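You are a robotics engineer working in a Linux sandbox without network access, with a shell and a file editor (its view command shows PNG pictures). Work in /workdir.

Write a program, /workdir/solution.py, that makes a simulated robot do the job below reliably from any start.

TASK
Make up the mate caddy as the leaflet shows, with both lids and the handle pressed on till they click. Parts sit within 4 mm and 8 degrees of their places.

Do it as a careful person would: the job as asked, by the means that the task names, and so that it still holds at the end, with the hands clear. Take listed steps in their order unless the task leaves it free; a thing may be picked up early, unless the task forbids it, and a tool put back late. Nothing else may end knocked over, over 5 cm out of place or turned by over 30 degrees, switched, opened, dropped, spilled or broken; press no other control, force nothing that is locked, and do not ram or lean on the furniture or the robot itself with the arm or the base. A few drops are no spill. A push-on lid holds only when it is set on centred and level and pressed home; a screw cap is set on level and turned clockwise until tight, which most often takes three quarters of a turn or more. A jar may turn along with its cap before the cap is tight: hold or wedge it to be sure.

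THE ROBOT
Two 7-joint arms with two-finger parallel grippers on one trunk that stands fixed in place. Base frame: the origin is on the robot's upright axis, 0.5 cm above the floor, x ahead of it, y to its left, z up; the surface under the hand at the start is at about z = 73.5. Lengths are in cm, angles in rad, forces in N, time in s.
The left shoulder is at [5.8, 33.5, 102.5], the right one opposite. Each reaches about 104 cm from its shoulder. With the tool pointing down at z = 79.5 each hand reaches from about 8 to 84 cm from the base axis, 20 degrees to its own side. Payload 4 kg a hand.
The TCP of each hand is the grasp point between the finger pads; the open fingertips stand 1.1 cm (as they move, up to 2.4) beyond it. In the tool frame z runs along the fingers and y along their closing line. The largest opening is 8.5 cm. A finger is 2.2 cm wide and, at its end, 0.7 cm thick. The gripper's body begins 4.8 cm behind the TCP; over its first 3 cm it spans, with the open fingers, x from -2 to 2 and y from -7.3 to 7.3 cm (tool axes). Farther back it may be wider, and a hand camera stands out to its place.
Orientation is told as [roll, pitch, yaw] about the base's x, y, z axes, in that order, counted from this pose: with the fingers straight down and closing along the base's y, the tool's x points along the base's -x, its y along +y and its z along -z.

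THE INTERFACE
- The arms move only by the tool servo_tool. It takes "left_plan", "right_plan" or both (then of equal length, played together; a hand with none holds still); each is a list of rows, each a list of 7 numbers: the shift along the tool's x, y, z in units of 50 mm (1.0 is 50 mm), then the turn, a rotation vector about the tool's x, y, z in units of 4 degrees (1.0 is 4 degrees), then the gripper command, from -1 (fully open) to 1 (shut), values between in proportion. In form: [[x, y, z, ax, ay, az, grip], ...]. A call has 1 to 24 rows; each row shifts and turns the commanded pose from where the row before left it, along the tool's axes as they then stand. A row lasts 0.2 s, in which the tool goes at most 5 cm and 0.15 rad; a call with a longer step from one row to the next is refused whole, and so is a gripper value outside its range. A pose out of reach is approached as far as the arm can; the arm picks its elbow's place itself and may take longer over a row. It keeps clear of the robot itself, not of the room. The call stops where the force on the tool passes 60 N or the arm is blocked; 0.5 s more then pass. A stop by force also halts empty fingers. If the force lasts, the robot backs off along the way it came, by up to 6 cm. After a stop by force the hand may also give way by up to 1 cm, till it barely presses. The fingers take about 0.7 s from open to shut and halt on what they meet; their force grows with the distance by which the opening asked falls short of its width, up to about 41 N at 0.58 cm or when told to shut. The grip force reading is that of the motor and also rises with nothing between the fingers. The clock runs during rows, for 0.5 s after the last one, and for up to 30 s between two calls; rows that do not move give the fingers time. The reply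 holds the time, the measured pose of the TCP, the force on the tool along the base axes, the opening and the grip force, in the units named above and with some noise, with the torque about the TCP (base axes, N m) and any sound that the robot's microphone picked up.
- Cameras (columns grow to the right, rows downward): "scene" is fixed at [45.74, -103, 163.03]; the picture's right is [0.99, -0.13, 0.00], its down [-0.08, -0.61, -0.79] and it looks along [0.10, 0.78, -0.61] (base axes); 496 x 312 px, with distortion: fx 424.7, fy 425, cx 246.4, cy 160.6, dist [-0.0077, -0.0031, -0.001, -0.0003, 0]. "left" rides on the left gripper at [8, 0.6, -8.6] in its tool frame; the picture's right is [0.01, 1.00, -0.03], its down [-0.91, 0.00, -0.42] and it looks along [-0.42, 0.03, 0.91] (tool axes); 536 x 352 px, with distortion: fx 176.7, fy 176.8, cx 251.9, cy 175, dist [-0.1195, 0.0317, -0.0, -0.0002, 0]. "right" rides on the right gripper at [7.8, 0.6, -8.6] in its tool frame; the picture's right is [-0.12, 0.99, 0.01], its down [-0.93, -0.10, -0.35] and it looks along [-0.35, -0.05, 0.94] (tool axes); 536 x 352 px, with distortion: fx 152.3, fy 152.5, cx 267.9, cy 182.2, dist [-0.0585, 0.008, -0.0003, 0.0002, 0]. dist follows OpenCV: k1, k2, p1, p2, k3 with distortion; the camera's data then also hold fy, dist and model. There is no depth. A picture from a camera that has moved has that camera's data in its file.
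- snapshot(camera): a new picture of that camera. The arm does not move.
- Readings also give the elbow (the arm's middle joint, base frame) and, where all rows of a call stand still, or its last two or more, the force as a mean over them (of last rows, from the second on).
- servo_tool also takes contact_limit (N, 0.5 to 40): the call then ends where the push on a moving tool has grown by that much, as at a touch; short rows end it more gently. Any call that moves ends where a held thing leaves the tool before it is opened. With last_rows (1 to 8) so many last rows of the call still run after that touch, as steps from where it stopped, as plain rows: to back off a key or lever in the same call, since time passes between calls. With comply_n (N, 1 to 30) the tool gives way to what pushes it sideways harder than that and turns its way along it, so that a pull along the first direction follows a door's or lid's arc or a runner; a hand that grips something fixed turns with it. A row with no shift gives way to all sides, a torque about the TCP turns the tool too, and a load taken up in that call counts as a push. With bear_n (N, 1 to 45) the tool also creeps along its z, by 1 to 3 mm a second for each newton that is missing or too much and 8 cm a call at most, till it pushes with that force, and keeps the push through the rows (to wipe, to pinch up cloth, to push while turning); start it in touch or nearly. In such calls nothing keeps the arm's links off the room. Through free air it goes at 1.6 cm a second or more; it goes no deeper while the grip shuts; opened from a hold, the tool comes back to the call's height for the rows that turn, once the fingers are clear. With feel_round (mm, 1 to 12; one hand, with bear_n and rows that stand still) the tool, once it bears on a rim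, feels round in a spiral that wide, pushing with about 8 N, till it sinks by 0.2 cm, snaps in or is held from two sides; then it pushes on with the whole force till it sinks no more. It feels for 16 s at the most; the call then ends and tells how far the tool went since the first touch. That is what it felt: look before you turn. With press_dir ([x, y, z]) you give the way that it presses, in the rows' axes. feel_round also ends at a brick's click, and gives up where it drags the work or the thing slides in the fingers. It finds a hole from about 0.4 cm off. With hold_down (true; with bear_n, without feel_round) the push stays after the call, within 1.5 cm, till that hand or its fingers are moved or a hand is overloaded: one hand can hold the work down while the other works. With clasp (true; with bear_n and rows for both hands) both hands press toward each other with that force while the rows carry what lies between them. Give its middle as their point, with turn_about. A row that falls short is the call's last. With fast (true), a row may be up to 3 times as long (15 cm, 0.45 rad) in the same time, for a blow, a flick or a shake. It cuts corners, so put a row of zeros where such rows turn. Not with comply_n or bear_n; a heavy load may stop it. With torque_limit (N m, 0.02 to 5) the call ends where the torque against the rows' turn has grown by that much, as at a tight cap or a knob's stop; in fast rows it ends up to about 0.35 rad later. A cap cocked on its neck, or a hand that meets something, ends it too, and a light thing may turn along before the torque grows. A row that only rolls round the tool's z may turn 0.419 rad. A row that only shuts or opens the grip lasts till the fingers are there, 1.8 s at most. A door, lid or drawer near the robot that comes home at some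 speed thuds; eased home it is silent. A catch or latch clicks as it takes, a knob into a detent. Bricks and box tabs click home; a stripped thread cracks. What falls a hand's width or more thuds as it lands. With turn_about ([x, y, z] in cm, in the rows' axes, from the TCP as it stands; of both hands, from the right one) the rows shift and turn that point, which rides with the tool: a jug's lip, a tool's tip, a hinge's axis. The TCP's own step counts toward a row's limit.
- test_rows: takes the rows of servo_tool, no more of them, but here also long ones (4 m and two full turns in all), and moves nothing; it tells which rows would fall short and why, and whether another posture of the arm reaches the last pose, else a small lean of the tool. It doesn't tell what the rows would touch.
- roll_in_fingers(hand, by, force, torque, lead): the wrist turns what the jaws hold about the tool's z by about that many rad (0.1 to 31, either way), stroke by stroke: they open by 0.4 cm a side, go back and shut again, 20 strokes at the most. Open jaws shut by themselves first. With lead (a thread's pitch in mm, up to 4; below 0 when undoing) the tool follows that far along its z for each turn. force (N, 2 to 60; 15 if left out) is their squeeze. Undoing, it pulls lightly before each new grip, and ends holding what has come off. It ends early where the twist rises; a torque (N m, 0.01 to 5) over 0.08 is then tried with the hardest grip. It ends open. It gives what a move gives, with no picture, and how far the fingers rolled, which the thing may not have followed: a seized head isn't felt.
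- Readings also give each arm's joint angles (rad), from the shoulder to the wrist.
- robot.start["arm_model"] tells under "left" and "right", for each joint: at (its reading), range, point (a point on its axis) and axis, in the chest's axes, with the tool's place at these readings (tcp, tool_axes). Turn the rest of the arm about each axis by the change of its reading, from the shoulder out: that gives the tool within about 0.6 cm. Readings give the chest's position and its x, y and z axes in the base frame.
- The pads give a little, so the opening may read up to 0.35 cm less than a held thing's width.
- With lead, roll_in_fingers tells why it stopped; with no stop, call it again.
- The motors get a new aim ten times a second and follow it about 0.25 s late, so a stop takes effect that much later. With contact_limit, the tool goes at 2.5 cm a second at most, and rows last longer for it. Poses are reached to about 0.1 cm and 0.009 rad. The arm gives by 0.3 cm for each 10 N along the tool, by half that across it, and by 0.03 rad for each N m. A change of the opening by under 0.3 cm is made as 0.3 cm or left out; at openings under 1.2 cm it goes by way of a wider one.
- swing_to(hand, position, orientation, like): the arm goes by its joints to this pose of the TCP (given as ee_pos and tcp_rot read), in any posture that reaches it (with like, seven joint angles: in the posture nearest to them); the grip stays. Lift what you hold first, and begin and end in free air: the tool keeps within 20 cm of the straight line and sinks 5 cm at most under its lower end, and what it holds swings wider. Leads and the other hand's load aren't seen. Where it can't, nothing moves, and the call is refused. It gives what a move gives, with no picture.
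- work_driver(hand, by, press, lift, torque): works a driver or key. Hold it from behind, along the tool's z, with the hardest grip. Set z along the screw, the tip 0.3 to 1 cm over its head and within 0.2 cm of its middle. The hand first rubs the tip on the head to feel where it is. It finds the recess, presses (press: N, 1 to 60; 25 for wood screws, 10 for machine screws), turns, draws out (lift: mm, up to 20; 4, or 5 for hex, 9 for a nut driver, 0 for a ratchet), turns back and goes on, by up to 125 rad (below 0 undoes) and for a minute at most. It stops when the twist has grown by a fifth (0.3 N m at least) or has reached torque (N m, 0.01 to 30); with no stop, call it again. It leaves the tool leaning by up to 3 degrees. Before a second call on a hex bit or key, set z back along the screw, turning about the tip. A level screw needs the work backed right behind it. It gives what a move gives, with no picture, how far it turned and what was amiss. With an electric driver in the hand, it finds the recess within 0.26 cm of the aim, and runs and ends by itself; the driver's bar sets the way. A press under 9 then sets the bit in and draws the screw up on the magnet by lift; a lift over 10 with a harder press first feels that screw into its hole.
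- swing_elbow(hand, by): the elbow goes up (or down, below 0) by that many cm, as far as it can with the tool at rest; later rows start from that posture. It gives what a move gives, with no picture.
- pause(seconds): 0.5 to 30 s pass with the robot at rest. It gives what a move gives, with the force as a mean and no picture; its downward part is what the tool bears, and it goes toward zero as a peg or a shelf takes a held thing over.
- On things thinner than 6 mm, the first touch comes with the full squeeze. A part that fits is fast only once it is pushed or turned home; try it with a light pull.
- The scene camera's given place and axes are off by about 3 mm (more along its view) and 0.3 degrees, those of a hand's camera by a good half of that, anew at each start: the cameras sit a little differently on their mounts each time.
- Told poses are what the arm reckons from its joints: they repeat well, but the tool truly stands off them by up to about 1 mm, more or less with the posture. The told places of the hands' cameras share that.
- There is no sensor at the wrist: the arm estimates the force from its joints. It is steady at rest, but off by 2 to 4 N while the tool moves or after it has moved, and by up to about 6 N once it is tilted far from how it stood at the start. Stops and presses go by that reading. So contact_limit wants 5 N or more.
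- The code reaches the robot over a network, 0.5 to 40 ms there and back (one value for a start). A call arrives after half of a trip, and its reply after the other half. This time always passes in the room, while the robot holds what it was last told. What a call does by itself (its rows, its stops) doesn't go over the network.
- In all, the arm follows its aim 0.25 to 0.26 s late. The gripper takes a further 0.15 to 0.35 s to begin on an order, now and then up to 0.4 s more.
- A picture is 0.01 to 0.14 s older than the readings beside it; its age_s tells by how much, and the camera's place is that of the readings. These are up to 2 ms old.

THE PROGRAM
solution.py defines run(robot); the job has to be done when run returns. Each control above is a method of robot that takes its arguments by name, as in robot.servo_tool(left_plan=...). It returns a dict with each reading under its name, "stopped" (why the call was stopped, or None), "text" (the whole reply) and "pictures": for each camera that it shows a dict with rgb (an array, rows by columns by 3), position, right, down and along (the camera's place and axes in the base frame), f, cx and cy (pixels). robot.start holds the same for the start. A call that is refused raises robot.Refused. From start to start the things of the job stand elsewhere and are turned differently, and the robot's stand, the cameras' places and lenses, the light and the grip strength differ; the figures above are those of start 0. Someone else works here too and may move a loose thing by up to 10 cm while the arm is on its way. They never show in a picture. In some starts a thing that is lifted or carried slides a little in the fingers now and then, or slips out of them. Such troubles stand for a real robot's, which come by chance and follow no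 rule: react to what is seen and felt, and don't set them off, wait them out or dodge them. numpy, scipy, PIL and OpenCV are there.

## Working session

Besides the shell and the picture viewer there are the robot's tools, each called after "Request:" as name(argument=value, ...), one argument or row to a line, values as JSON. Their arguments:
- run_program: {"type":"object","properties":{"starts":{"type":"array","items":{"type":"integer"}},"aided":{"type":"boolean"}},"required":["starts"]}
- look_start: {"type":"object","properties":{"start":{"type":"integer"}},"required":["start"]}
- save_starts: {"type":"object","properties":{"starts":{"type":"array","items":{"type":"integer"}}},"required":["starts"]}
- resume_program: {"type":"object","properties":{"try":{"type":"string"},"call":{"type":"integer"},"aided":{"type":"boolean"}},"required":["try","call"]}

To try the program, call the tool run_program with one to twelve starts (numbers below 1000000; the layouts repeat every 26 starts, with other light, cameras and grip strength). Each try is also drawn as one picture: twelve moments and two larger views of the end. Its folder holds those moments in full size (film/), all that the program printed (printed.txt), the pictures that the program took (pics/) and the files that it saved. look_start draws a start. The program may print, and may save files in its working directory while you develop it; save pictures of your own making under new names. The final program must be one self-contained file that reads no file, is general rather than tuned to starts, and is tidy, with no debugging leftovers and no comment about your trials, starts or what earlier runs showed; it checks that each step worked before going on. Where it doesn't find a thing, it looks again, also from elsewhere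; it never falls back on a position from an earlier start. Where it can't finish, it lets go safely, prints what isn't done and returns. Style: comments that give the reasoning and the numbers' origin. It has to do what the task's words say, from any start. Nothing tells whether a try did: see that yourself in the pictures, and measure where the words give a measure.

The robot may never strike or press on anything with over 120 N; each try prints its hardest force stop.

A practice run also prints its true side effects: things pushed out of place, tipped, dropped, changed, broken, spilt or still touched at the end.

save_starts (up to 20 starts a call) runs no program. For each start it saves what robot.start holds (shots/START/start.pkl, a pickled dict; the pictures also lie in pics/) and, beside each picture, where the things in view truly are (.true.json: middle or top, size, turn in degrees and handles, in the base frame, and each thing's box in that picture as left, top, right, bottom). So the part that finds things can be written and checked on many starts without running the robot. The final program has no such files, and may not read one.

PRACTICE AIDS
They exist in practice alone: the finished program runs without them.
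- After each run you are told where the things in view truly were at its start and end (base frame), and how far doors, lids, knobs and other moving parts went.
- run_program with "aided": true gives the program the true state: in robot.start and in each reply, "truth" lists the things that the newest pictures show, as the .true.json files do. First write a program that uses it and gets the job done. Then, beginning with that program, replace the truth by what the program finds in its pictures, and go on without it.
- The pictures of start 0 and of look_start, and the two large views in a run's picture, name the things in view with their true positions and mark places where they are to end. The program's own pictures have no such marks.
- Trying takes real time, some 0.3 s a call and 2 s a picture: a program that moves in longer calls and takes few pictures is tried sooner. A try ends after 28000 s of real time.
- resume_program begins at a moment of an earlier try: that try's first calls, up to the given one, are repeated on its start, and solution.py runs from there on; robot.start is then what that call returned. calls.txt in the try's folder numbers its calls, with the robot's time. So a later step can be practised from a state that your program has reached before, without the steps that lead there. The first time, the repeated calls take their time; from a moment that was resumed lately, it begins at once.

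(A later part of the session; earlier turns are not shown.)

```bash
cd /workdir/dev && cat src/f_job.py
```

```text
# ----------------------------------------------------------------------------
# The job
# ----------------------------------------------------------------------------

# Where the hands stop to look over the table (x, y to the arm's own side, z):
# first round, and those made while something is still missing.
ROUNDS = [[(40, 42, 103), (64, 42, 103), (64, 13, 103), (40, 13, 103)],
          [(52, 48, 100), (70, 28, 104), (52, 22, 100), (52, 2, 100)],
          [(34, 28, 100), (56, 34, 110), (70, 6, 104)]]
# How the aim is varied, in the box's axes, from one try at putting a part in to
# the next. The tightest fit, that of the handle's legs, has 0.12 cm to spare.
NUDGES = np.array([(0, 0, 0), (0, 0, 0), (0, 1, 0), (0, -1, 0), (1, 2, 0), (-1, -2, 0), (-1, 1, 0), (1, -1, 0)]) * 0.16
PRESSES = (12, 18, 25, 33, 40, 45)  # N; rising to the hardest that a push fit needs
TRIES = 10  # for each part


class Job:
    def __init__(self, robot):
        link = Link(robot)
        self.arms = [Arm(link, "left"), Arm(link, "right")]
        self.scene = Scene(link, self.arms)
        self.planner = Planner(self.scene, self.arms)

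    # --- getting about ---

    def other(self, arm):
        return self.arms[arm is self.arms[0]]

    def travel(self, arm, end):
        other = self.other(arm)
        for _ in range(3):
            route = self.planner.route(arm, end)
            if (length(offset(other.aim, other.home)[:3]) > 2 and end is not arm.home
                    and self.planner.gap_to_arm(arm, np.array(route), other) < (1 if other.load else 6)):
                if other.load:
                    raise Setback("the other arm is in the way")
                self.travel(other, other.home)
            done = arm.follow(route)
            if not done:
                arm.follow([arm.aim] * 3)  # if the fingers are empty, they have shut by then
            self.check_load(arm)
            arm.raise_elbow()
            if arm.twisted and not arm.load and end is not arm.home:
                self.travel(arm, arm.home)
            elif done:
                if end is arm.home:
                    arm.swing(end)
                return
        raise Setback("the arm didn't get there")

    @staticmethod
    def check_load(arm):
        """What the opening tells. If it is that of the bombilla's stem, then the
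        thicker grip is below the fingertips, wherever it was taken."""
        part = arm.load
        if part and arm.opening < 0.12:
            arm.load = None
            raise Setback("it slipped out of the fingers")
        if part and part.shape is BOMBILLA and arm.opening < part.scale:
            tips = part.own(apply(arm.tool, fingertip(arm.opening) * UP))[2]
            if 8 < tips < 11.5:
                arm.hold = arm.hold @ pose((tips - 12.8) * part.scale * UP)
                part.pose = arm.tool @ arm.hold

    # --- looking ---

    def glance(self, arm):
        """The hand's picture and the scene's. Pictures lag, so stand still first."""
        arm.follow([arm.aim])
        self.check_load(arm)
        return [self.scene.picture(arm.side), self.scene.picture("scene")]

    def look_round(self, arm, target, count, distance=27):
        """Pictures of a point from that many sides, as far as the arm gets there."""
        other, views = self.other(arm), []
        arm.asked = FULL_OPENING
        for _ in range(count):
            with suppress(Setback):
                self.travel(arm, self.planner.viewpoint(arm, target, distance, views, other if other.load else None))
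                arm.follow([arm.aim])
                views.append(self.scene.picture(arm.side))
        return views

    def look_closely(self, spot):
        views = []
        for arm in sorted(self.arms, key=lambda arm: length(arm.shoulder - spot)):
            views += self.look_round(arm, spot, 3 - len(views), 30)
        return views + [self.scene.picture("scene")]

    def make_round(self, stops):
        """From home and back. The hand leans outwards by as much as its camera looks back."""
        views = []
        for arm in self.arms:
            for x, y, z in stops:
                arm.swing(pose((x, y * arm.mirror, z), tool_axes(np.pi, 26 * DEG)))
                arm.set_opening(FULL_OPENING)
                views.append(self.scene.picture(arm.side))
            arm.swing(arm.home)
        return views + [self.scene.picture("scene")]

    def survey(self):
        """Find everything; then gauge the cameras by close pictures of the box."""
        scene, views = self.scene, []
        for arm in self.arms:
            arm.go(shifted(arm.aim, max(105 - arm.aim[2, 3], 0) * UP), 4)
            arm.swing(arm.home)
        for count, stops in enumerate(ROUNDS, 1):
            if scene.missing():
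                views += self.make_round(stops)
                scene.take_stock(views, SEEN / np.sqrt(count))  # with more pictures, less is left to chance
        missing = [thing.name for thing in scene.missing() if thing.name in STEPS or thing is scene.box]
        if missing:
            raise Setback("not found: " + ", ".join(missing))
        close = [view for arm in self.arms[::-1] for view in self.look_round(arm, scene.box.middle(), 4)]
        scene.calibrate(views + close)
        for thing in (scene.box, scene.plate):
            scene.check_ends(thing, views + close)

    def find(self, thing):
        """Look for a thing that isn't where it was: round there, then everywhere.
        What is made out from afar has to stand up to a close look."""
        scene, last = self.scene, thing.pose
        below = thing.middle() + (scene.table - thing.bottom(last)) * UP
        for stops in (None, *ROUNDS):
            if stops:
                self.park()
            views = self.make_round(stops) if stops else self.look_closely(below)
            if scene.recover(thing, views, 90 if stops else 30):
                close = not stops and len(views) > 2 and length(thing.middle() - below) < 10
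                if close or scene.recover(thing, self.look_closely(thing.middle()), 12):
                    return
            scene.move(thing, last)
        raise Setback(f"the {thing.name} can't be found")

    def watch(self, arm, thing):
        """Look till two looks in a row agree on where it is, since someone may
        be moving it just now. Whether it was seen."""
        for _ in range(8):
            before = thing.pose
            if not self.scene.review(self.glance(arm), thing):
                return False
            if thing.apart(thing.pose, before) < 0.5:
                break
        return True

    # --- handling a part ---

    def take(self, part, plan):
        arm, grasp, step = plan.arm, plan.grasp, STEPS[part.name]
        arm.asked = min(grasp.width + step.spare, FULL_OPENING)
        planned = part.pose
        near = backed(planned @ grasp.tool, step.stand_off)
        for station in (arm.drawn_in(shifted(near, 8 * UP)), near):
            self.travel(arm, station)
            if not self.watch(arm, part) and station is near:
                raise Setback("it isn't where it was")
            if part.apart(part.pose, planned) > 1.2:
                raise Setback("it has been moved", lost=False)
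        aimed = part.pose
        tool = aimed @ grasp.tool
        arm.settle(backed(tool, step.stand_off - 1), within=0.15)
        touched = not arm.go(tool, 0.5, contact_limit=7)
        self.watch(arm, part)
        if touched and length((part.pose @ grasp.tool - arm.tool)[:3, 3]) < 1.5:
            # The tips have met what it lies on, and the hand has given way: ease back down.
            aimed, tool = part.pose, part.pose @ grasp.tool
            if not arm.go(tool, 0.07, contact_limit=5):
                arm.go(shifted(arm.aim, 0.1 * UP))
        blocked = (tool - arm.tool)[:3, 3] @ tool[:3, 2] > 0.6
        if blocked or length((part.pose - aimed) @ grasp.tool[:, 3]) > 0.5:
            arm.go(backed(tool, step.stand_off), 1.0)
            raise Setback("the fingers met something" if blocked else "it has been moved", lost=blocked)
        arm.set_opening(grasp.width + 0.3)
        arm.set_opening(0)
        if abs(arm.opening - grasp.width) > 0.55 or arm.opening < 0.12:
            arm.set_opening(max(arm.opening, grasp.width) + 1)
            arm.go(backed(tool, step.stand_off), 1.0)
            raise Setback("the fingers didn't get it")
        arm.load, arm.hold = part, inverse(arm.tool) @ part.pose
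        arm.hold[1, 3] -= (arm.hold @ grasp.tool)[1, 3]  # the jaws have centred it
        arm.go(arm.drawn_in(shifted(arm.aim, self.planner.lift(arm) * UP)), 0.7)
        self.scene.inspect_load(arm, self.glance(arm))

    def release(self, arm):
        """Let go by degrees, since a sudden release from the full squeeze kicks
        a light thing aside, and draw the fingers off. If the part comes along,
        put it back and open wider. Gives the pictures from after that."""
        part, width, down = arm.load, arm.opening, arm.aim
        arm.load = None
        for extra in (-0.33, 0.0, 0.35):
            if width + extra > 0.3:
                arm.set_opening(width + extra)
        for extra in (1.0, 2.5, 5.5):
            if extra > 1:
                arm.go(down, 0.4, contact_limit=7)
            arm.set_opening(width + extra)
            arm.go(backed(down, STEPS[part.name].stand_off), 1.0)
            views = self.glance(arm)
            if not self.scene.clings(part, arm, views):
                break
        return views

    def set_down(self, arm, spot):
        """Put the load on the table at that spot; with None, on whatever is below."""
        part = arm.load
        if spot is not None:
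            self.travel(arm, arm.drawn_in(shifted(spot @ inverse(arm.hold), 4 * UP)))
            self.scene.inspect_load(arm, self.glance(arm))
            arm.go(shifted(spot @ inverse(arm.hold), 1.0 * UP), 1.0)
        arm.go(shifted(arm.aim, (self.scene.table - 0.3 - part.bottom(part.pose)) * UP), 0.3, contact_limit=6)
        self.release(arm)

    def line_up(self, arm, helped):
        """See afresh how the part sits in the fingers and where its seat is. One
        camera tells depth poorly, so in doubt the other hand looks on from the side."""
        scene, part, helper = self.scene, arm.load, self.other(arm)
        views = []
        if helped:
            views = self.look_round(helper, part.pose[:3, 3], 2, 30)
            self.travel(helper, helper.home)
        views += self.glance(arm)
        sure = scene.inspect_load(arm, views) & scene.review(views, scene.box)
        if STEPS[part.name].guide:
            scene.inspect(scene.things[STEPS[part.name].guide], views)
        if not sure and not helped:
            self.line_up(arm, True)

    def insert(self, arm, spin):
        """Put the load into its seat, turned there by `spin`, and press it home."""
        part = arm.load
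        step = STEPS[part.name]
        entry = step.entry * part.scale
        ends = np.array([part.shape.low, part.shape.high]) * EX * part.scale

        def tool_at(height, nudge=np.zeros(3)):
            return self.planner.seat(part) @ pose(nudge + height * UP) @ spin @ inverse(arm.hold)

        arm.heard = ""
        self.travel(arm, arm.drawn_in(tool_at(entry + HOVER + 2.5)))  # it may have slid down on the way
        self.line_up(arm, False)
        for attempt, nudge in enumerate(NUDGES):
            for look in range(4):
                hover = tool_at(entry + HOVER)
                if not self.planner.can_put(arm, tool_at(0)):
                    raise Setback("it can't go in as it is held")
                if length(offset(hover, arm.aim)[:2]) > 4:
                    self.travel(arm, hover)
                arm.go(hover, 1.0)
                self.line_up(arm, attempt in (1, 4) and look == 0)
                if part.apart(part.pose, tool_at(entry + HOVER) @ arm.hold) < 0.6:
                    break
            arm.settle(tool_at(entry + HOVER / 2, nudge), apply(arm.hold, ends), 0.1)
            arm.go(tool_at(-0.4, nudge), 0.4, contact_limit=8)
            self.check_load(arm)
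            # What clicks stops a little short till it is pressed, and the bombilla's
            # height in the fingers is hard to see; on a rim they stop far higher.
            short = (arm.tool - tool_at(0))[2, 3]
            is_in = short < (0.5 * entry if step.clicks or part.shape is BOMBILLA else 0.45)
            if "snap" in arm.heard or (is_in and (not step.clicks or self.press(arm))):
                part.pose = shifted(part.pose, (self.planner.seat(part) - part.pose)[2, 3] * UP)
                return
            arm.go(shifted(arm.aim, (tool_at(entry + HOVER) - arm.aim)[2, 3] * UP), 1.0)
        raise Setback("it won't go in")

    def press(self, arm):
        """Press straight down, ever harder, till it clicks. Whether it did."""
        for force in PRESSES:
            if "snap" not in arm.heard:
                self.check_load(arm)
                arm.follow([arm.aim] * 4, bear_n=force, press_dir=(arm.aim[:3, :3].T @ -UP).tolist())
        return "snap" in arm.heard

    def in_place(self, part, views):
        """Whether it is seen within the task's 4 mm and 8 degrees of its place."""
        return (self.scene.inspect(part, views) and lean(part.pose) < 8 * DEG
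                and length(part.middle() - part.middle(self.planner.place(part))) < 0.4)

    def check(self, part, views, fussy):
        """See that a part sits right, in doubt from close by. The bombilla needs
        that anyway: it may have tipped against its tube, which only shows from the
        side and takes up nearly all of the 4 mm."""
        self.scene.track(self.scene.box, views)
        if part.shape is BOMBILLA or not self.in_place(part, views):
            views = self.look_closely(part.middle())
            self.scene.track(self.scene.box, views)
            if not self.in_place(part, views):
                raise Setback("it doesn't sit as it should")
        if fussy and part.shape is BOMBILLA and part.apart(part.pose, self.planner.place(part)) > 0.5:
            raise Setback("it leans in its tube", lost=False)

    def fit_part(self, part):
        failed = []
        for attempt in range(TRIES):
            plan = None
            try:
                plan = self.planner.plan(part, failed)
                spin = inverse(self.planner.seat(part)) @ plan.goal
                self.take(part, plan)
                if not plan.final:
                    self.set_down(plan.arm, plan.goal)
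                    continue
                self.insert(plan.arm, spin)
                self.check(part, self.release(plan.arm), attempt < 3)
                part.seated = True
                return
            except Setback as setback:
                print(f"{part.name}: {setback}")
                self.empty_hands()
                if setback.lost:
                    failed += [plan] * bool(plan)
                    self.find(part)
        raise Setback(f"gave up on the {part.name}")

    def empty_hands(self):
        for arm in self.arms:
            if arm.load:
                with suppress(Setback):
                    self.set_down(arm, self.planner.refuge(arm))
            if arm.load:
                self.set_down(arm, None)

    def park(self):
        for arm in sorted(self.arms, key=lambda arm: length(arm.aim[:3, 3] - arm.home[:3, 3])):
            with suppress(Setback):
                self.travel(arm, arm.home)

    def work(self):
        parts = [self.scene.things[name] for name in STEPS]
        try:
            self.survey()
            for part in parts:
                self.fit_part(part)
            views = self.look_closely(self.scene.box.middle() + 4 * UP)
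            self.scene.track(self.scene.box, views)
            for part in parts:
                if part.shape is not TIN:  # a closed tin is where its lid is
                    part.seated = self.in_place(part, views)
        except Setback as setback:
            print(setback)
        self.empty_hands()
        self.park()
        undone = [part.name for part in parts if not part.seated]
        print("Not done: " + ", ".join(undone) if undone else "The caddy is made up.")


def run(robot):
    Job(robot).work()
```

```bash
cd /workdir/dev && cat devtail.py drop.py cfg.py build_dev.sh sum.py t18.py par.sh lab.py ed.py
```

```text
# ======================= development only =======================
import pickle, time, traceback, sys
def true_scale(T): return (T['mate caddy box']['size'][0]+T['caddy handle']['size'][0]+T['well plate']['size'][0])/(27.6+26.7+23.06)
SH={'mate caddy box':BOX,'well plate':PLATE,'yerba tin':TIN,'sugar tin':TIN,'yerba tin lid':LID,'sugar tin lid':LID,'mate gourd':GOURD,'bombilla':BOMBILLA,'caddy handle':HANDLE,'parts board':BOARD,'leaflet':LEAFLET}
def true_pose(t,sc,table=None,T=None):
    R=turn(UP*t['yaw']*DEG)
    if t['name']=='leaflet': return pose([*t['centre'][:2],t['foot_top_z'][0]],R)@pose((0,-t['size'][1]/2,0))
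    return pose(np.array(t['centre'])-R@SH[t['name']].middle*sc,R)
class Spy:
    def __init__(s,r):
        s.r=r; s.start=r.start; s.Refused=r.Refused; s.T={}; s.n=0; s.last=r.start; s.log=[]; s.job=s.part=s.phase=None; s.t0=time.time(); s.fresh=set()
        s.note(r.start,'start',{}); s.log.append(dict(n=0,name='start',reply=r.start,T=dict(s.T)))
    def note(s,rep,name,kw):
        if name!='snapshot': s.fresh=set()
        for t in rep.get('truth') or []:
            o=s.T.get(t['name']); s.T[t['name']]=t; s.fresh.add(t['name'])
            held=[a for a in (s.job.arms if s.job else []) if a.load and a.load.name==t['name']]
            if o and not held and (length(np.subtract(o['centre'],t['centre']))>.25 or abs(o['tilt']-t['tilt'])>2):
                print(f'      MOVED {t["name"]}',o['centre'],o['yaw'],o['tilt'],'->',t['centre'],t['yaw'],t['tilt'])
    def __getattr__(s,name):
        def f(**kw):
            try: rep=getattr(s.r,name)(**kw)
            except s.r.Refused as e:
                print('REFUSED',name,e); raise
            s.n+=1
            if name not in('snapshot','test_rows'):
                s.last=rep; sd=kw.get('hand') or ('left' if 'left_plan' in kw else 'right')
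                extra=[l for l in rep['text'].split('\n') if not l.startswith(('left_','right_','chest','clock','left joints allow','right joints allow'))]
                print(f'   #{s.n} {rep["clock"]} {name[:7]} {sd[0]} n={len(kw.get(sd+"_plan",[]))}',*[f'{k[:4]}={v}' for k,v in kw.items() if k in('contact_limit','bear_n','feel_round')],rep[sd+'_ee_pos'],'F',rep[sd+'_ft_force'],'w',rep[sd+'_grip_width'],'q',np.round(rep[sd+'_joint angles'],1).tolist(),' | '.join(extra)[:260].replace('the force on the tool changed by as much as was asked; the commanded pose now lies on the row\'s line, as far along as the tool got','TOUCH'))
            s.note(rep,name,kw)
            if name=='snapshot':
                sc=s.job.scene
                s.log.append(dict(n=s.n,name=kw['camera'],reply=rep,readings={k:v for k,v in s.last.items() if k not in('pictures','truth','text')},T=dict(s.T),fresh=set(s.fresh),part=s.part,phase=s.phase,
                  loads={a.side:(a.load.name,a.hold) for a in s.job.arms if a.load},poses={n:(t.pose,t.scale,t.seated) for n,t in sc.things.items()},trims={k:c.trim.copy() for k,c in sc.cameras.items()},table=sc.table,edges=sc.edges,rest=sc.rest.pose))
            return {k:v for k,v in rep.items() if k!='truth'}
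        return f
def wrap(obj,name,after=None,before=None):
    f=getattr(obj,name)
    def g(*a,**k):
        if before: before(*a,**k)
        t=time.process_time(); r=f(*a,**k)
        if after: after(r,time.process_time()-t,*a,**k)
        return r
    setattr(obj,name,g)
def meddle(job,spy): pass
def run(robot):
    np.set_printoptions(precision=2,suppress=True,linewidth=200)
    spy=Spy(robot); job=spy.job=Job(spy); S=job.scene; sups=[]; old={}
    def ph(p,get):
        def g(*a,**k): spy.phase=p; spy.part=get(*a).name; print('==',p,spy.part)
        return g
    wrap(job,'take',before=ph('take',lambda p,pl:p)); wrap(job,'insert',before=ph('insert',lambda a,s:a.load)); wrap(job,'set_down',before=ph('set_down',lambda a,s:a.load)); wrap(job,'find',before=ph('find',lambda p:p))
    def verr(t):
        if t.name not in spy.fresh: return f'at {t.middle()} lean {lean(t.pose)/DEG:.1f}'
        T=spy.T[t.name]; e=t.middle()-T['centre']; y=(np.arctan2(t.pose[1,0],t.pose[0,0])/DEG-T['yaw']+90)%180-90
        return f'err {e} lean {lean(t.pose)/DEG:.1f}/{T["tilt"]}'+('' if t.round else f' dyaw {y:.1f}')+(' BIGERR' if length(e)>.35 else '')
    wrap(S,'fit',lambda r,t,*a,**k:sups.append(r))
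    def pre(t): sups.clear(); old[0]=t.pose
    def post(tag,t,r,cpu,show=True):
        d=t.apart(t.pose,old[0])
        if show or d>0 or len(sups)>1: print(f'      {tag} [{len(spy.log)-1}] {t.name}: {"" if r else "UNSEEN "}{sups[0].support:.2f}({sups[0].count})'+(f'/{max(sups[1:]).support:.2f}' if len(sups)>1 else '')+f' d {d:.2f}',verr(t),f'cpu {cpu:.1f}')
    wrap(S,'track',lambda r,c,t,v,cl=True:post('track' if cl else 'side',t,r,c,cl),lambda t,*a:pre(t))
    wrap(S,'inspect',lambda r,c,t,*a:post('insp',t,r,c),lambda t,*a:pre(t))
    wrap(S,'recover',lambda r,c,t,*a:post('RECOVER',t,r,c),lambda t,*a:pre(t))
    wrap(S,'inspect_load',lambda r,c,a,v:post('load',a.load,r,c),lambda a,v:pre(a.load))
    wrap(S,'clings',lambda r,c,t,*a:print('      CLINGS' if r else '      free',f'{sups[0].support:.2f}/{sups[1].support:.2f}'),lambda t,*a:pre(t))
    def result(r,c,t,v):
        T=spy.T; name=t.name; b=S.box.pose; out=f'RESULT {name} {r} seen {(t.middle()-t.middle(job.planner.place(t)))@b[:3,:3]} {lean(t.pose)/DEG:.1f}'
        if name in T:
            b=true_pose(T['mate caddy box'],spy.sc); u=T[name]
            out+=f' true {apply(inverse(b),u["centre"])-(SH[name].middle+STEPS[name].seat)*spy.sc} {u["tilt"]}'
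        print(out)
    wrap(job,'in_place',result)
    def surveyed(*a):
        if spy.T: spy.sc=true_scale(spy.T)
        print('SURVEY table',round(S.table,2),'scale',round(S.box.scale,3))
        for t in S.known(S.rest): print('   stock',t.name,verr(t).replace('BIGERR','') if t.shape in(LEAFLET,BOARD) else verr(t))
    wrap(job,'survey',surveyed)
    wrap(job.planner,'plan',lambda p,t,part,*a:print('PLAN',part.name,p.arm.side,[k if isinstance(k,str) else round(float(k),2) for k in p.grasp.kind],'lean',round(180-lean(part.pose@p.grasp.tool)/DEG),round(180-lean(p.goal@p.grasp.tool)/DEG),'cost',round(p.cost,2),'final',p.final,'' if p.final else f'to {p.goal[:3,3]} {lean(p.goal)/DEG:.0f}','cpu',round(t,1)))
    meddle(job,spy)
    try: job.work()
    except Exception: traceback.print_exc(file=sys.stdout)
    pickle.dump(spy.log,open('log.pkl','wb'))
    print('END real',round(time.time()-spy.t0),'cpu',round(time.process_time()))
    print(' '*2500)

def meddle(job,spy):
    rng=np.random.default_rng(int(sum(spy.start['left_ee_pos'])*1000+spy.start['pictures']['left']['f']*10)+SEED)
    todo={str(n):rng.uniform(*WHERE) for n in rng.choice(NAMES,COUNT,replace=False)}
    print('MEDDLE',{k:round(v,2) for k,v in todo.items()})
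    for arm in job.arms:
        def follow(poses,arm=arm,f=arm.follow,**o):
            if arm.load and arm.load.name in todo and spy.phase=='insert' and len(poses)>3 and not o:
                k=int(todo.pop(arm.load.name)*len(poses)); f(poses[:max(1,k-2)])
                print('MEDDLE drop',arm.load.name,'height',round(arm.load.bottom(arm.load.pose)-job.scene.table,1),'box',job.scene.box.own(arm.load.middle()))
                arm.asked=arm.opening+(1.0 if arm.load.shape is not PLATE else 1.5); f((poses[max(1,k-2):]+poses[-1:]*3)[:3]); f([arm.aim]*2); arm.set_opening(0)
                return False
            return f(poses,**o)
        arm.follow=follow
SEED=0; WHERE=(.35,1.0); NAMES=list(STEPS); COUNT=3; TRIES=5
cd /workdir/dev; cat src/*.py devtail.py "$@" > ../solution.py; python -c "import ast;ast.parse(open('../solution.py').read())"
import sys,glob,re
for d in sorted(glob.glob(f'/workdir/runs/{sys.argv[1]}_*')):
    L=open(d+'/printed.txt').read().split('\n'); out=[]; cur=None; tries={}
    worst=(0,'')
    for l in L:
        if l.startswith('== insert'): cur=l[10:]
        if 'cont=8' in l: tries[cur]=tries.get(cur,0)+1
        if 'MOVED' in l:
            a,b=[eval(x) for x in re.findall(r'\[[^\]]*\]',l)]
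            if max(abs(x-y) for x,y in zip(a,b))>.8: out.append(l)
        elif re.search(r'BIGERR|CLINGS|UNSEEN|RESULT.*False|REFUSED|Traceback|Error|^Not done|^[a-z][a-z ]+: |^gave|^the |== set_down|RECOVER|MEDDLE',l) and not ('side [' in l and 'd 0.00' in l and 'BIGERR' not in l): out.append(l)
        elif re.search('thud|left the tool|blocked|passe',l): out.append(l[:28]+' … '+l[l.rindex(']')+1:])
    R={}
    for l in L:
        if l.startswith('RESULT') and 'true [' in l:
            v=[float(x) for x in l.split('true [')[1].split(']')[0].split()]; R[l[7:].split(' True')[0].split(' False')[0]]=round(sum(x*x for x in v)**.5,2)
    print('###',d.split('/')[-1],[l for l in L if l.startswith(('END','The caddy'))],{k:v for k,v in tries.items() if v>1},{k:v for k,v in R.items() if v>.26})
    n=int(sys.argv[2]) if len(sys.argv)>2 else 12
    for l in out[:n]: print('  ',re.sub(' +',' ',l)[:150])
    if len(out)>n: print('   ...',len(out))
from lab import *
import re
D=sorted([d for p in sys.argv[2:] for d in glob.glob(f'/workdir/runs/{p}*')]); C=[]
for d in D:
    P=open(d+'/printed.txt').read()
    C+=[(d,m.group(2),int(m.group(1))) for m in re.finditer(r'slipped out of the fingers.*?RECOVER \[(\d+)\] ([a-z ]+):',P,re.S)]
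for d,n,i in C[int(sys.argv[1])::2]:
    r=Rec(d); S=scene_at(r,i); k=i-1
    while r.L[k]['name']!='scene': k-=1
    V=[r.view(j) for j in range(k+1,i+1)]; t=S.things[n]; T=r.L[i]['T'][n]; sup=[]
    f=S.choose
    def g(t,*a): s=f(t,*a); sup.append(s); return s
    S.choose=g; t0=time.time(); ok=S.recover(t,V,30); e=length(t.middle()-T['centre'])
    print(d[14:],i,n,ok,f'{sup[0].support:.2f} err {e:.2f} lean {lean(t.pose)/DEG:.0f}/{T["tilt"]} cpu {time.time()-t0:.0f}','' if ok and e<.35 and abs(lean(t.pose)/DEG-T['tilt'])<5 else 'BAD',flush=True)
export OMP_NUM_THREADS=1 OPENBLAS_NUM_THREADS=1; s=$1; shift; (python $s 0 "$@" > /tmp/o0 2>&1 & python $s 1 "$@" > /tmp/o1 2>&1; wait); cat /tmp/o0 /tmp/o1 | sort
import sys,pickle,glob,time,types,os
sys.path.insert(0,'/workdir/dev')
from mont import *
for _f in sorted(glob.glob('/workdir/dev/src/*.py')): exec(compile(open(_f).read(),_f,'exec'))
exec(open('/workdir/dev/devtail.py').read().split('class Spy')[0])
np.set_printoptions(precision=2,suppress=True,linewidth=200)
class Rec:
    def __init__(s,d):
        if isinstance(d,int): d=sorted(glob.glob(f'/workdir/runs/01[2367]_start{d}'))[-1]
        elif not d.startswith('/'): d='/workdir/runs/'+d
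        s.L=pickle.load(open(d+'/log.pkl','rb'))
        s.link=Link(types.SimpleNamespace(start=s.L[0]['reply'])); s.arms=[Arm(s.link,'left'),Arm(s.link,'right')]
        s.cams={n:Camera(*((.17,.003) if n!='scene' else (.4,.006))) for n in('left','right','scene')}
        s.T=s.L[9]['T']; s.sc=true_scale(s.T); s.table=s.T['mate caddy box']['foot_top_z'][0]
    def view(s,i):
        e=s.L[i]; s.link.readings=e['readings']
        return View(s.cams[e['name']],e['reply']['pictures'][e['name']],np.vstack([a.balls() for a in s.arms]),e.get('table',73.8))
def base(v,S=2):
    im=gam(cv2.resize(np.clip(v.rgb,0,255).astype(np.uint8)[:,:,::-1],None,fx=S,fy=S,interpolation=cv2.INTER_CUBIC))
    m=cv2.resize(np.isfinite(v.arm_range).astype(np.uint8)*(v.arm_range<1e9),None,fx=2*S,fy=2*S,interpolation=cv2.INTER_NEAREST)
    cv2.drawContours(im,cv2.findContours(m,cv2.RETR_LIST,cv2.CHAIN_APPROX_NONE)[0],-1,(255,0,255),1)
    return im
def base(v,S=2):
    im=gam(cv2.resize(np.clip(v.rgb,0,255).astype(np.uint8)[:,:,::-1],None,fx=S,fy=S,interpolation=cv2.INTER_CUBIC))
    return im
def draw(v,things,S=2,blockers=None,im=None):
    if im is None: im=base(v,S)
    for t in things:
        for m in match(t,[v],FINE,things if blockers is None else blockers):
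            for p,f in zip(v.project(m.points)[0],m.found()):
                cv2.circle(im,tuple((((p+.5)*S-.5)*16).astype(int).tolist()),16 if S>1 else 8,(0,255,0) if f>.25 else (0,0,255),-1,cv2.LINE_AA,4)
    return im
def crop(v,t,im,S,size=420):
    p,ok=v.project(t.skin(t.pose)); p=np.clip(p,0,v.size); lo,hi=p.min(0),p.max(0); c=(lo+hi)/2; h=(hi-lo).max()*.58
    k=size/(2*h*S); M=np.array([[k,0,size/2-k*c[0]*S],[0,k,size/2-k*c[1]*S]]); return cv2.warpAffine(im,M,(size,size),flags=cv2.INTER_AREA)
def zoom(v,t,blockers,size=420,also=()):
    p,ok=v.project(t.skin(t.pose)); p=np.clip(p,0,v.size); lo,hi=p.min(0),p.max(0); c=(lo+hi)/2; k=size/(max((hi-lo).max(),10)*1.2)
    M=np.array([[k,0,size/2-k*c[0]],[0,k,size/2-k*c[1]]]); im=gam(cv2.warpAffine(np.clip(v.rgb,0,255).astype(np.uint8)[:,:,::-1].copy(),M,(size,size),flags=cv2.INTER_CUBIC))
    for u in (t,*also):
      for m in match(u,[v],FINE,blockers):
        for p,f in zip(v.project(m.points)[0],m.found()):
            cv2.circle(im,tuple(((M@np.r_[p,1])*16).astype(int).tolist()),14,(0,255,0) if f>.25 else (0,0,255),-1,cv2.LINE_AA,4)
    return im
def true_things(r,T):
    out={}
    for n,sh in SH.items():
        if n in T and n!='leaflet':
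            t=Thing(n,sh); t.scale=r.sc; t.pose=true_pose(T[n],r.sc); out[n]=t
    return out
def calibrated(st):
    r=Rec(st); TT=true_things(r,r.T); V=[r.view(i) for i in range(1,14)]
    for n,t in TT.items():
        s=fit(t,V,Belief(t.pose,1,(.2,.2,.2) if n=='well plate' else (1e-4,1e-4,.2)),blockers=list(TT.values())); t.pose=s.pose; t.sup=s.support
    calibrate([t for n,t in TT.items() if n!='parts board'],V)
    return r,TT,V

def scene_at(r,i):
    e=r.L[i]; S=Scene(r.link,r.arms); S.cameras=r.cams
    for k,t in e['trims'].items(): r.cams[k].trim=t.copy()
    for n,(p,sc,se) in e['poses'].items(): t=S.things[n]; t.pose,t.scale,t.seated=p,sc,se
    S.table,S.edges,S.rest.pose=e['table'],e['edges'],e['rest']
    r.link.readings=e['readings']
    for a in r.arms:
        a.aim=a.tool; a.load=None
        if a.side in e['loads']: a.load,a.hold=S.things[e['loads'][a.side][0]],e['loads'][a.side][1]
    return S
def sub(f,a,b,n=1):
    f='/workdir/dev/'+f; s=open(f).read(); assert a in s,(f,a[:80]); assert n==0 or s.count(a)==n,(f,s.count(a),a[:80]); open(f,'w').write(s.replace(a,b))
def between(f,a,b,new):
    f='/workdir/dev/'+f; s=open(f).read(); i=s.index(a); j=s.index(b,i) if b else len(s); open(f,'w').write(s[:i]+new+s[j:])
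```

```bash
cd /workdir/dev && sh build_dev.sh && df -h /workdir | tail -1 && du -sh /workdir/runs
```

```text
/dev/vda        252G  7.7G   74G  10% /
6.2G	/workdir/runs
```

Request:
run_program(
  starts=[13,23,25,7,40,41,42,43,44,45,46,47],
  aided=true,
)

```text
start 13: the program ran to its end; ended at 638 s after 454 calls; force stops 0; side effects: none; picture: runs/023_start13/film.png
truly, at the start (base frame, cm): mate caddy box middle [56.8, -13.2, 77.4], turned -140.0 degrees; well plate middle [85.0, 5.3, 75.9], turned -107.0 degrees; yerba tin middle [53.6, 2.3, 78.3], turned 129.0 degrees; sugar tin middle [71.5, 21.2, 78.3], turned 28.0 degrees; mate gourd middle [81.0, -12.7, 78.3], turned 74.0 degrees; bombilla middle [50.7, -60.9, 83.3], turned -162.0 degrees; yerba tin lid middle [73.6, -29.8, 75.8], turned 120.0 degrees; sugar tin lid middle [63.6, -37.7, 75.8], turned -87.0 degrees; caddy handle middle [57.8, -59.3, 84.0], turned 76.0 degrees; parts board middle [56.3, -60.5, 77.0], turned -106.0 degrees; ribbed rest middle [85.0, 5.3, 75.4], turned -107.0 degrees
truly, at the end (base frame, cm): mate caddy box middle [57.0, -13.4, 77.4], turned -140.0 degrees; well plate middle [57.6, -14.1, 78.3], turned -140.0 degrees; yerba tin middle [63.4, -9.3, 79.1], turned 121.0 degrees; sugar tin middle [58.0, -13.8, 79.1], turned -4.0 degrees; mate gourd middle [52.4, -18.5, 79.1], turned 131.0 degrees; bombilla middle [47.2, -14.9, 82.9], turned -107.0 degrees; yerba tin lid middle [63.4, -9.3, 83.6], turned 142.0 degrees; sugar tin lid middle [58.0, -13.8, 83.6], turned -61.0 degrees; caddy handle middle [57.6, -14.2, 84.2], turned -140.0 degrees; parts board middle [56.3, -60.5, 77.0], turned -106.0 degrees

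start 23: the program ran to its end; ended at 1028 s after 524 calls; force stops 0; side effects: none; picture: runs/023_start23/film.png
truly, at the start (base frame, cm): mate caddy box middle [68.7, -8.1, 77.1], turned -105.0 degrees; well plate middle [86.9, 17.4, 75.6], turned -111.0 degrees; yerba tin middle [74.5, 16.3, 78.0], turned 105.0 degrees; sugar tin middle [58.0, 7.0, 78.0], turned 66.0 degrees; mate gourd middle [72.1, 33.2, 78.0], turned 163.0 degrees; bombilla middle [63.3, -39.8, 83.1], turned -92.0 degrees; yerba tin lid middle [58.4, -6.2, 75.5], turned -160.0 degrees; sugar tin lid middle [48.5, -28.2, 75.5], turned -149.0 degrees; caddy handle middle [71.3, -41.6, 83.8], turned 89.0 degrees; parts board middle [68.8, -41.5, 76.7], turned -91.0 degrees
truly, at the end (base frame, cm): mate caddy box middle [68.8, -8.2, 77.1], turned -106.0 degrees; well plate middle [69.9, -8.5, 78.0], turned -106.0 degrees; yerba tin middle [72.0, -1.3, 78.8], turned 83.0 degrees; sugar tin middle [59.0, 3.0, 78.0], turned 56.0 degrees; mate gourd middle [72.1, 33.2, 78.0], turned 163.0 degrees; bombilla middle [63.3, -39.8, 83.1], turned -92.0 degrees; yerba tin lid middle [58.4, -6.2, 75.5], turned -160.0 degrees; sugar tin lid middle [48.5, -28.2, 75.5], turned -149.0 degrees; caddy handle middle [71.3, -41.6, 83.8], turned 89.0 degrees

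start 25: the program ran to its end; ended at 563 s after 405 calls; force stops 0; side effects: none; picture: runs/023_start25/film.png
truly, at the start (base frame, cm): mate caddy box middle [64.0, -22.6, 76.5], turned -119.0 degrees; well plate middle [87.5, -2.6, 75.0], turned -72.0 degrees; yerba tin middle [60.1, 3.5, 77.4], turned -122.0 degrees; sugar tin middle [68.0, 7.0, 77.4], turned 11.0 degrees; mate gourd middle [47.0, -23.2, 77.4], turned 7.0 degrees; bombilla middle [61.6, -52.7, 82.2], turned -12.0 degrees; yerba tin lid middle [73.6, -33.7, 75.0], turned 90.0 degrees; sugar tin lid middle [30.6, -38.2, 75.0], turned -44.0 degrees; caddy handle middle [68.3, -56.2, 83.0], turned 80.0 degrees; parts board middle [65.9, -55.8, 76.1], turned -100.0 degrees
truly, at the end (base frame, cm): mate caddy box middle [64.1, -22.5, 76.5], turned -118.0 degrees; well plate middle [65.0, -22.9, 77.4], turned -118.0 degrees; yerba tin middle [68.5, -16.7, 78.1], turned -151.0 degrees; sugar tin middle [65.1, -22.6, 78.1], turned -7.0 degrees; mate gourd middle [61.8, -28.8, 78.1], turned -8.0 degrees; bombilla middle [55.8, -27.4, 81.9], turned 20.0 degrees; yerba tin lid middle [68.5, -16.7, 82.6], turned 105.0 degrees; sugar tin lid middle [65.1, -22.6, 82.6], turned -30.0 degrees; caddy handle middle [65.0, -23.0, 83.2], turned 62.0 degrees

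start 7: the program ran to its end; ended at 583 s after 418 calls; force stops 0; side effects: none; picture: runs/023_start7/film.png
truly, at the start (base frame, cm): mate caddy box middle [48.2, -23.5, 77.6], turned 155.0 degrees; well plate middle [79.0, 0.7, 76.0], turned -115.0 degrees; yerba tin middle [87.2, -6.1, 78.5], turned -126.0 degrees; sugar tin middle [57.7, -5.3, 78.5], turned -96.0 degrees; mate gourd middle [61.3, 4.2, 78.5], turned 72.0 degrees; bombilla middle [55.5, -62.9, 83.9], turned 179.0 degrees; yerba tin lid middle [43.2, -39.3, 75.9], turned -135.0 degrees; sugar tin lid middle [70.7, -41.2, 75.9], turned -160.0 degrees; caddy handle middle [62.9, -64.2, 84.7], turned 102.0 degrees; parts board middle [60.3, -62.6, 77.2], turned -86.0 degrees; ribbed rest middle [78.0, 0.8, 75.3], turned -106.0 degrees
truly, at the end (base frame, cm): mate caddy box middle [48.4, -23.5, 77.6], turned 155.0 degrees; well plate middle [48.0, -24.6, 78.5], turned 155.0 degrees; yerba tin middle [55.3, -28.0, 79.4], turned 151.0 degrees; sugar tin middle [48.4, -24.8, 79.4], turned -110.0 degrees; mate gourd middle [41.2, -21.5, 79.4], turned 42.0 degrees; bombilla middle [42.4, -14.7, 83.5], turned -116.0 degrees; yerba tin lid middle [55.3, -28.0, 84.3], turned -110.0 degrees; sugar tin lid middle [48.4, -24.8, 84.3], turned -140.0 degrees; caddy handle middle [47.9, -24.5, 85.0], turned 155.0 degrees

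start 40: the program ran to its end; ended at 847 s after 414 calls; force stops 0; side effects: none; picture: runs/023_start40/film.png
truly, at the start (base frame, cm): mate caddy box middle [48.5, -8.6, 76.6], turned 32.0 degrees; well plate middle [70.3, 8.9, 76.0], turned 99.0 degrees; yerba tin middle [42.2, 22.9, 77.4], turned -152.0 degrees; sugar tin middle [56.6, 19.4, 77.4], turned -53.0 degrees; mate gourd middle [51.5, 13.1, 77.4], turned -72.0 degrees; bombilla middle [62.1, -48.4, 82.1], turned 57.0 degrees; yerba tin lid middle [45.8, -40.9, 75.1], turned -89.0 degrees; sugar tin lid middle [79.1, -44.3, 75.1], turned 37.0 degrees; caddy handle middle [69.5, -46.0, 82.8], turned 91.0 degrees; ribbed rest middle [70.2, 9.4, 74.8], turned -102.0 degrees; parts board middle [67.1, -45.3, 76.2], turned -79.0 degrees
truly, at the end (base frame, cm): mate caddy box middle [48.5, -8.6, 76.6], turned 32.0 degrees; well plate middle [48.0, -7.8, 77.4], turned 32.0 degrees; yerba tin middle [42.2, -11.4, 78.2], turned 146.0 degrees; sugar tin middle [56.6, 19.4, 77.4], turned -53.0 degrees; mate gourd middle [51.5, 13.1, 77.4], turned -72.0 degrees; bombilla middle [62.1, -48.4, 82.1], turned 57.0 degrees; yerba tin lid middle [45.8, -40.9, 75.1], turned -89.0 degrees; sugar tin lid middle [79.1, -44.3, 75.1], turned 37.0 degrees; caddy handle middle [69.5, -46.0, 82.8], turned 91.0 degrees

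start 41: the program ran to its end; ended at 1181 s after 588 calls; force stops 0; side effects: none; picture: runs/023_start41/film.png
truly, at the start (base frame, cm): mate caddy box middle [61.1, -11.7, 78.1], turned -94.0 degrees; well plate middle [73.8, 20.9, 76.5], turned -101.0 degrees; yerba tin middle [51.0, 14.7, 79.0], turned -1.0 degrees; sugar tin middle [75.3, 0.7, 79.0], turned 161.0 degrees; mate gourd middle [61.2, 31.0, 79.0], turned 33.0 degrees; bombilla middle [58.7, -43.5, 84.4], turned -38.0 degrees; yerba tin lid middle [47.4, -13.7, 76.4], turned 122.0 degrees; sugar tin lid middle [40.1, -31.9, 76.4], turned -142.0 degrees; caddy handle middle [65.4, -47.5, 85.2], turned 75.0 degrees
truly, at the end (base frame, cm): mate caddy box middle [61.1, -11.7, 78.1], turned -94.0 degrees; well plate middle [62.2, -11.8, 79.0], turned -95.0 degrees; yerba tin middle [62.9, -3.8, 79.9], turned -15.0 degrees; sugar tin middle [75.0, 0.5, 79.0], turned 161.0 degrees; mate gourd middle [61.2, 31.0, 79.0], turned 33.0 degrees; bombilla middle [58.7, -43.5, 84.4], turned -38.0 degrees; yerba tin lid middle [47.4, -13.7, 76.4], turned 122.0 degrees; sugar tin lid middle [40.1, -31.9, 76.4], turned -142.0 degrees; caddy handle middle [65.4, -47.5, 85.2], turned 75.0 degrees

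start 42: the program ran to its end; ended at 629 s after 424 calls; force stops 0; side effects: none; picture: runs/023_start42/film.png
truly, at the start (base frame, cm): mate caddy box middle [67.5, 3.4, 77.7], turned -135.0 degrees; well plate middle [71.0, 32.8, 76.9], turned 63.0 degrees; yerba tin middle [47.4, 0.9, 78.5], turned -59.0 degrees; sugar tin middle [47.2, 30.1, 78.5], turned 175.0 degrees; mate gourd middle [81.0, 28.2, 78.5], turned -137.0 degrees; bombilla middle [59.7, -35.4, 83.2], turned 179.0 degrees; yerba tin lid middle [50.5, -14.7, 76.2], turned -92.0 degrees; sugar tin lid middle [84.6, -28.4, 76.2], turned -107.0 degrees; caddy handle middle [65.6, -36.6, 83.9], turned 124.0 degrees; parts board middle [63.6, -35.8, 77.3], turned -66.0 degrees
truly, at the end (base frame, cm): mate caddy box middle [67.1, 3.7, 77.7], turned -135.0 degrees; well plate middle [67.8, 3.0, 78.5], turned -135.0 degrees; yerba tin middle [72.7, 7.9, 79.3], turned -48.0 degrees; sugar tin middle [68.1, 3.3, 79.3], turned 159.0 degrees; mate gourd middle [63.2, -1.5, 79.3], turned -135.0 degrees; bombilla middle [58.1, 1.4, 82.8], turned -151.0 degrees; yerba tin lid middle [72.7, 7.9, 83.5], turned -63.0 degrees; sugar tin lid middle [68.1, 3.3, 83.5], turned -76.0 degrees; caddy handle middle [67.8, 3.0, 84.1], turned -135.0 degrees

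start 43: the program ran to its end; ended at 575 s after 405 calls; force stops 0; side effects: none; picture: runs/023_start43/film.png
truly, at the start (base frame, cm): mate caddy box middle [57.7, -8.2, 76.8], turned -89.0 degrees; well plate middle [77.4, 20.6, 75.3], turned -84.0 degrees; yerba tin middle [52.0, 28.9, 77.6], turned -161.0 degrees; sugar tin middle [43.3, -9.2, 77.6], turned -21.0 degrees; mate gourd middle [60.0, 15.5, 77.6], turned -83.0 degrees; bombilla middle [55.6, -37.2, 82.6], turned -58.0 degrees; yerba tin lid middle [32.2, -32.2, 75.2], turned -92.0 degrees; sugar tin lid middle [76.4, -2.6, 75.2], turned -72.0 degrees; caddy handle middle [62.8, -38.5, 83.3], turned 77.0 degrees; parts board middle [59.7, -38.9, 76.4], turned -113.0 degrees
truly, at the end (base frame, cm): mate caddy box middle [57.8, -8.1, 76.8], turned -89.0 degrees; well plate middle [58.9, -8.0, 77.6], turned -89.0 degrees; yerba tin middle [58.8, -0.8, 78.4], turned 178.0 degrees; sugar tin middle [58.9, -7.6, 78.4], turned -9.0 degrees; mate gourd middle [58.9, -14.8, 78.4], turned -109.0 degrees; bombilla middle [52.8, -16.4, 82.2], turned -28.0 degrees; yerba tin lid middle [58.8, -0.8, 82.9], turned -61.0 degrees; sugar tin lid middle [58.9, -7.6, 82.9], turned -72.0 degrees; caddy handle middle [58.8, -8.1, 83.5], turned 91.0 degrees

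start 44: the program ran to its end; ended at 641 s after 446 calls; force stops 0; side effects: none; picture: runs/023_start44/film.png
truly, at the start (base frame, cm): mate caddy box middle [64.2, -7.8, 77.5], turned 1.0 degrees; well plate middle [81.4, 15.7, 75.0], turned -94.0 degrees; yerba tin middle [42.0, 20.3, 78.5], turned -141.0 degrees; sugar tin middle [65.2, 38.5, 78.5], turned -2.0 degrees; mate gourd middle [71.8, 15.9, 78.5], turned 57.0 degrees; bombilla middle [67.7, -39.0, 83.8], turned -146.0 degrees; yerba tin lid middle [40.4, -16.9, 75.8], turned -47.0 degrees; sugar tin lid middle [52.6, -42.5, 75.8], turned -175.0 degrees; caddy handle middle [76.7, -37.5, 84.6], turned 69.0 degrees
truly, at the end (base frame, cm): mate caddy box middle [64.3, -7.8, 77.5], turned 1.0 degrees; well plate middle [64.4, -6.7, 78.5], turned 1.0 degrees; yerba tin middle [56.3, -6.7, 79.3], turned -160.0 degrees; sugar tin middle [64.0, -6.7, 79.3], turned -44.0 degrees; mate gourd middle [71.9, -6.7, 79.3], turned 40.0 degrees; bombilla middle [73.4, -13.2, 83.4], turned -131.0 degrees; yerba tin lid middle [56.3, -6.7, 84.2], turned -30.0 degrees; sugar tin lid middle [64.0, -6.7, 84.2], turned -144.0 degrees; caddy handle middle [64.3, -6.7, 84.9], turned -179.0 degrees

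start 45: the program ran to its end; ended at 626 s after 420 calls; force stops 0; side effects: none; picture: runs/023_start45/film.png
truly, at the start (base frame, cm): mate caddy box middle [55.4, 8.9, 77.2], turned 121.0 degrees; well plate middle [72.8, 37.2, 76.3], turned 98.0 degrees; yerba tin middle [66.8, 53.5, 78.1], turned 129.0 degrees; sugar tin middle [46.3, 45.3, 78.1], turned -148.0 degrees; mate gourd middle [48.7, 33.0, 78.1], turned -110.0 degrees; bombilla middle [81.1, -12.3, 83.0], turned -128.0 degrees; yerba tin lid middle [75.4, 18.2, 75.6], turned -137.0 degrees; sugar tin lid middle [59.3, -13.5, 75.6], turned -31.0 degrees; caddy handle middle [84.9, -12.7, 83.7], turned 92.0 degrees; ribbed rest middle [72.9, 36.7, 75.1], turned -71.0 degrees
truly, at the end (base frame, cm): mate caddy box middle [55.4, 8.9, 77.2], turned 121.0 degrees; well plate middle [54.5, 8.4, 78.1], turned 121.0 degrees; yerba tin middle [58.3, 2.1, 78.9], turned 85.0 degrees; sugar tin middle [54.7, 8.2, 78.9], turned 170.0 degrees; mate gourd middle [51.0, 14.4, 78.9], turned -139.0 degrees; bombilla middle [55.5, 18.5, 82.6], turned -96.0 degrees; yerba tin lid middle [58.3, 2.1, 83.4], turned -150.0 degrees; sugar tin lid middle [54.7, 8.2, 83.4], turned -13.0 degrees; caddy handle middle [54.5, 8.4, 84.0], turned 121.0 degrees

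start 46: the program ran to its end; ended at 1628 s after 796 calls; force stops 0; side effects: none; picture: runs/023_start46/film.png
truly, at the start (base frame, cm): mate caddy box middle [57.3, -9.2, 76.3], turned -93.0 degrees; well plate middle [65.5, 23.0, 75.4], turned 49.0 degrees; yerba tin middle [72.8, -0.8, 77.1], turned 19.0 degrees; sugar tin middle [69.5, -16.0, 77.1], turned -144.0 degrees; mate gourd middle [34.7, 14.0, 77.1], turned -7.0 degrees; bombilla middle [60.0, -41.2, 81.9], turned -89.0 degrees; yerba tin lid middle [40.8, -4.9, 74.7], turned 104.0 degrees; sugar tin lid middle [45.1, -29.6, 74.7], turned -148.0 degrees; caddy handle middle [67.6, -40.1, 82.6], turned 87.0 degrees; parts board middle [65.2, -39.9, 75.9], turned -93.0 degrees; ribbed rest middle [65.2, 23.0, 74.3], turned -104.0 degrees
truly, at the end (base frame, cm): mate caddy box middle [57.3, -9.2, 76.3], turned -93.0 degrees; well plate middle [58.3, -9.3, 77.1], turned -93.0 degrees; yerba tin middle [58.7, -2.2, 77.9], turned 30.0 degrees; sugar tin middle [69.5, -16.0, 77.1], turned -144.0 degrees; mate gourd middle [34.7, 14.0, 77.1], turned -7.0 degrees; bombilla middle [60.0, -41.2, 81.9], turned -89.0 degrees; yerba tin lid middle [40.8, -4.9, 74.7], turned 104.0 degrees; sugar tin lid middle [45.1, -29.6, 74.7], turned -148.0 degrees; caddy handle middle [66.7, -40.0, 82.7], turned 87.0 degrees

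start 47: the program ran to its end; ended at 632 s after 421 calls; force stops 0; side effects: none; picture: runs/023_start47/film.png
truly, at the start (base frame, cm): mate caddy box middle [50.1, 8.4, 77.9], turned 170.0 degrees; well plate middle [72.6, 36.6, 77.0], turned -100.0 degrees; yerba tin middle [47.4, -4.8, 78.8], turned -145.0 degrees; sugar tin middle [78.2, 11.5, 78.8], turned -49.0 degrees; mate gourd middle [57.4, 26.3, 78.8], turned -130.0 degrees; bombilla middle [68.9, -28.7, 84.0], turned -96.0 degrees; yerba tin lid middle [63.5, -4.1, 76.2], turned 175.0 degrees; sugar tin lid middle [48.8, -17.6, 76.2], turned -32.0 degrees; caddy handle middle [76.0, -29.5, 84.8], turned -96.0 degrees
truly, at the end (base frame, cm): mate caddy box middle [50.1, 8.4, 77.9], turned 170.0 degrees; well plate middle [50.0, 7.3, 78.8], turned 170.0 degrees; yerba tin middle [57.7, 6.0, 79.6], turned -141.0 degrees; sugar tin middle [50.5, 7.3, 79.6], turned -87.0 degrees; mate gourd middle [43.0, 8.5, 79.6], turned -154.0 degrees; bombilla middle [42.3, 15.2, 83.6], turned -46.0 degrees; yerba tin lid middle [57.7, 6.0, 84.4], turned -179.0 degrees; sugar tin lid middle [50.5, 7.3, 84.4], turned -13.0 degrees; caddy handle middle [50.0, 7.3, 85.0], turned -10.0 degrees
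```

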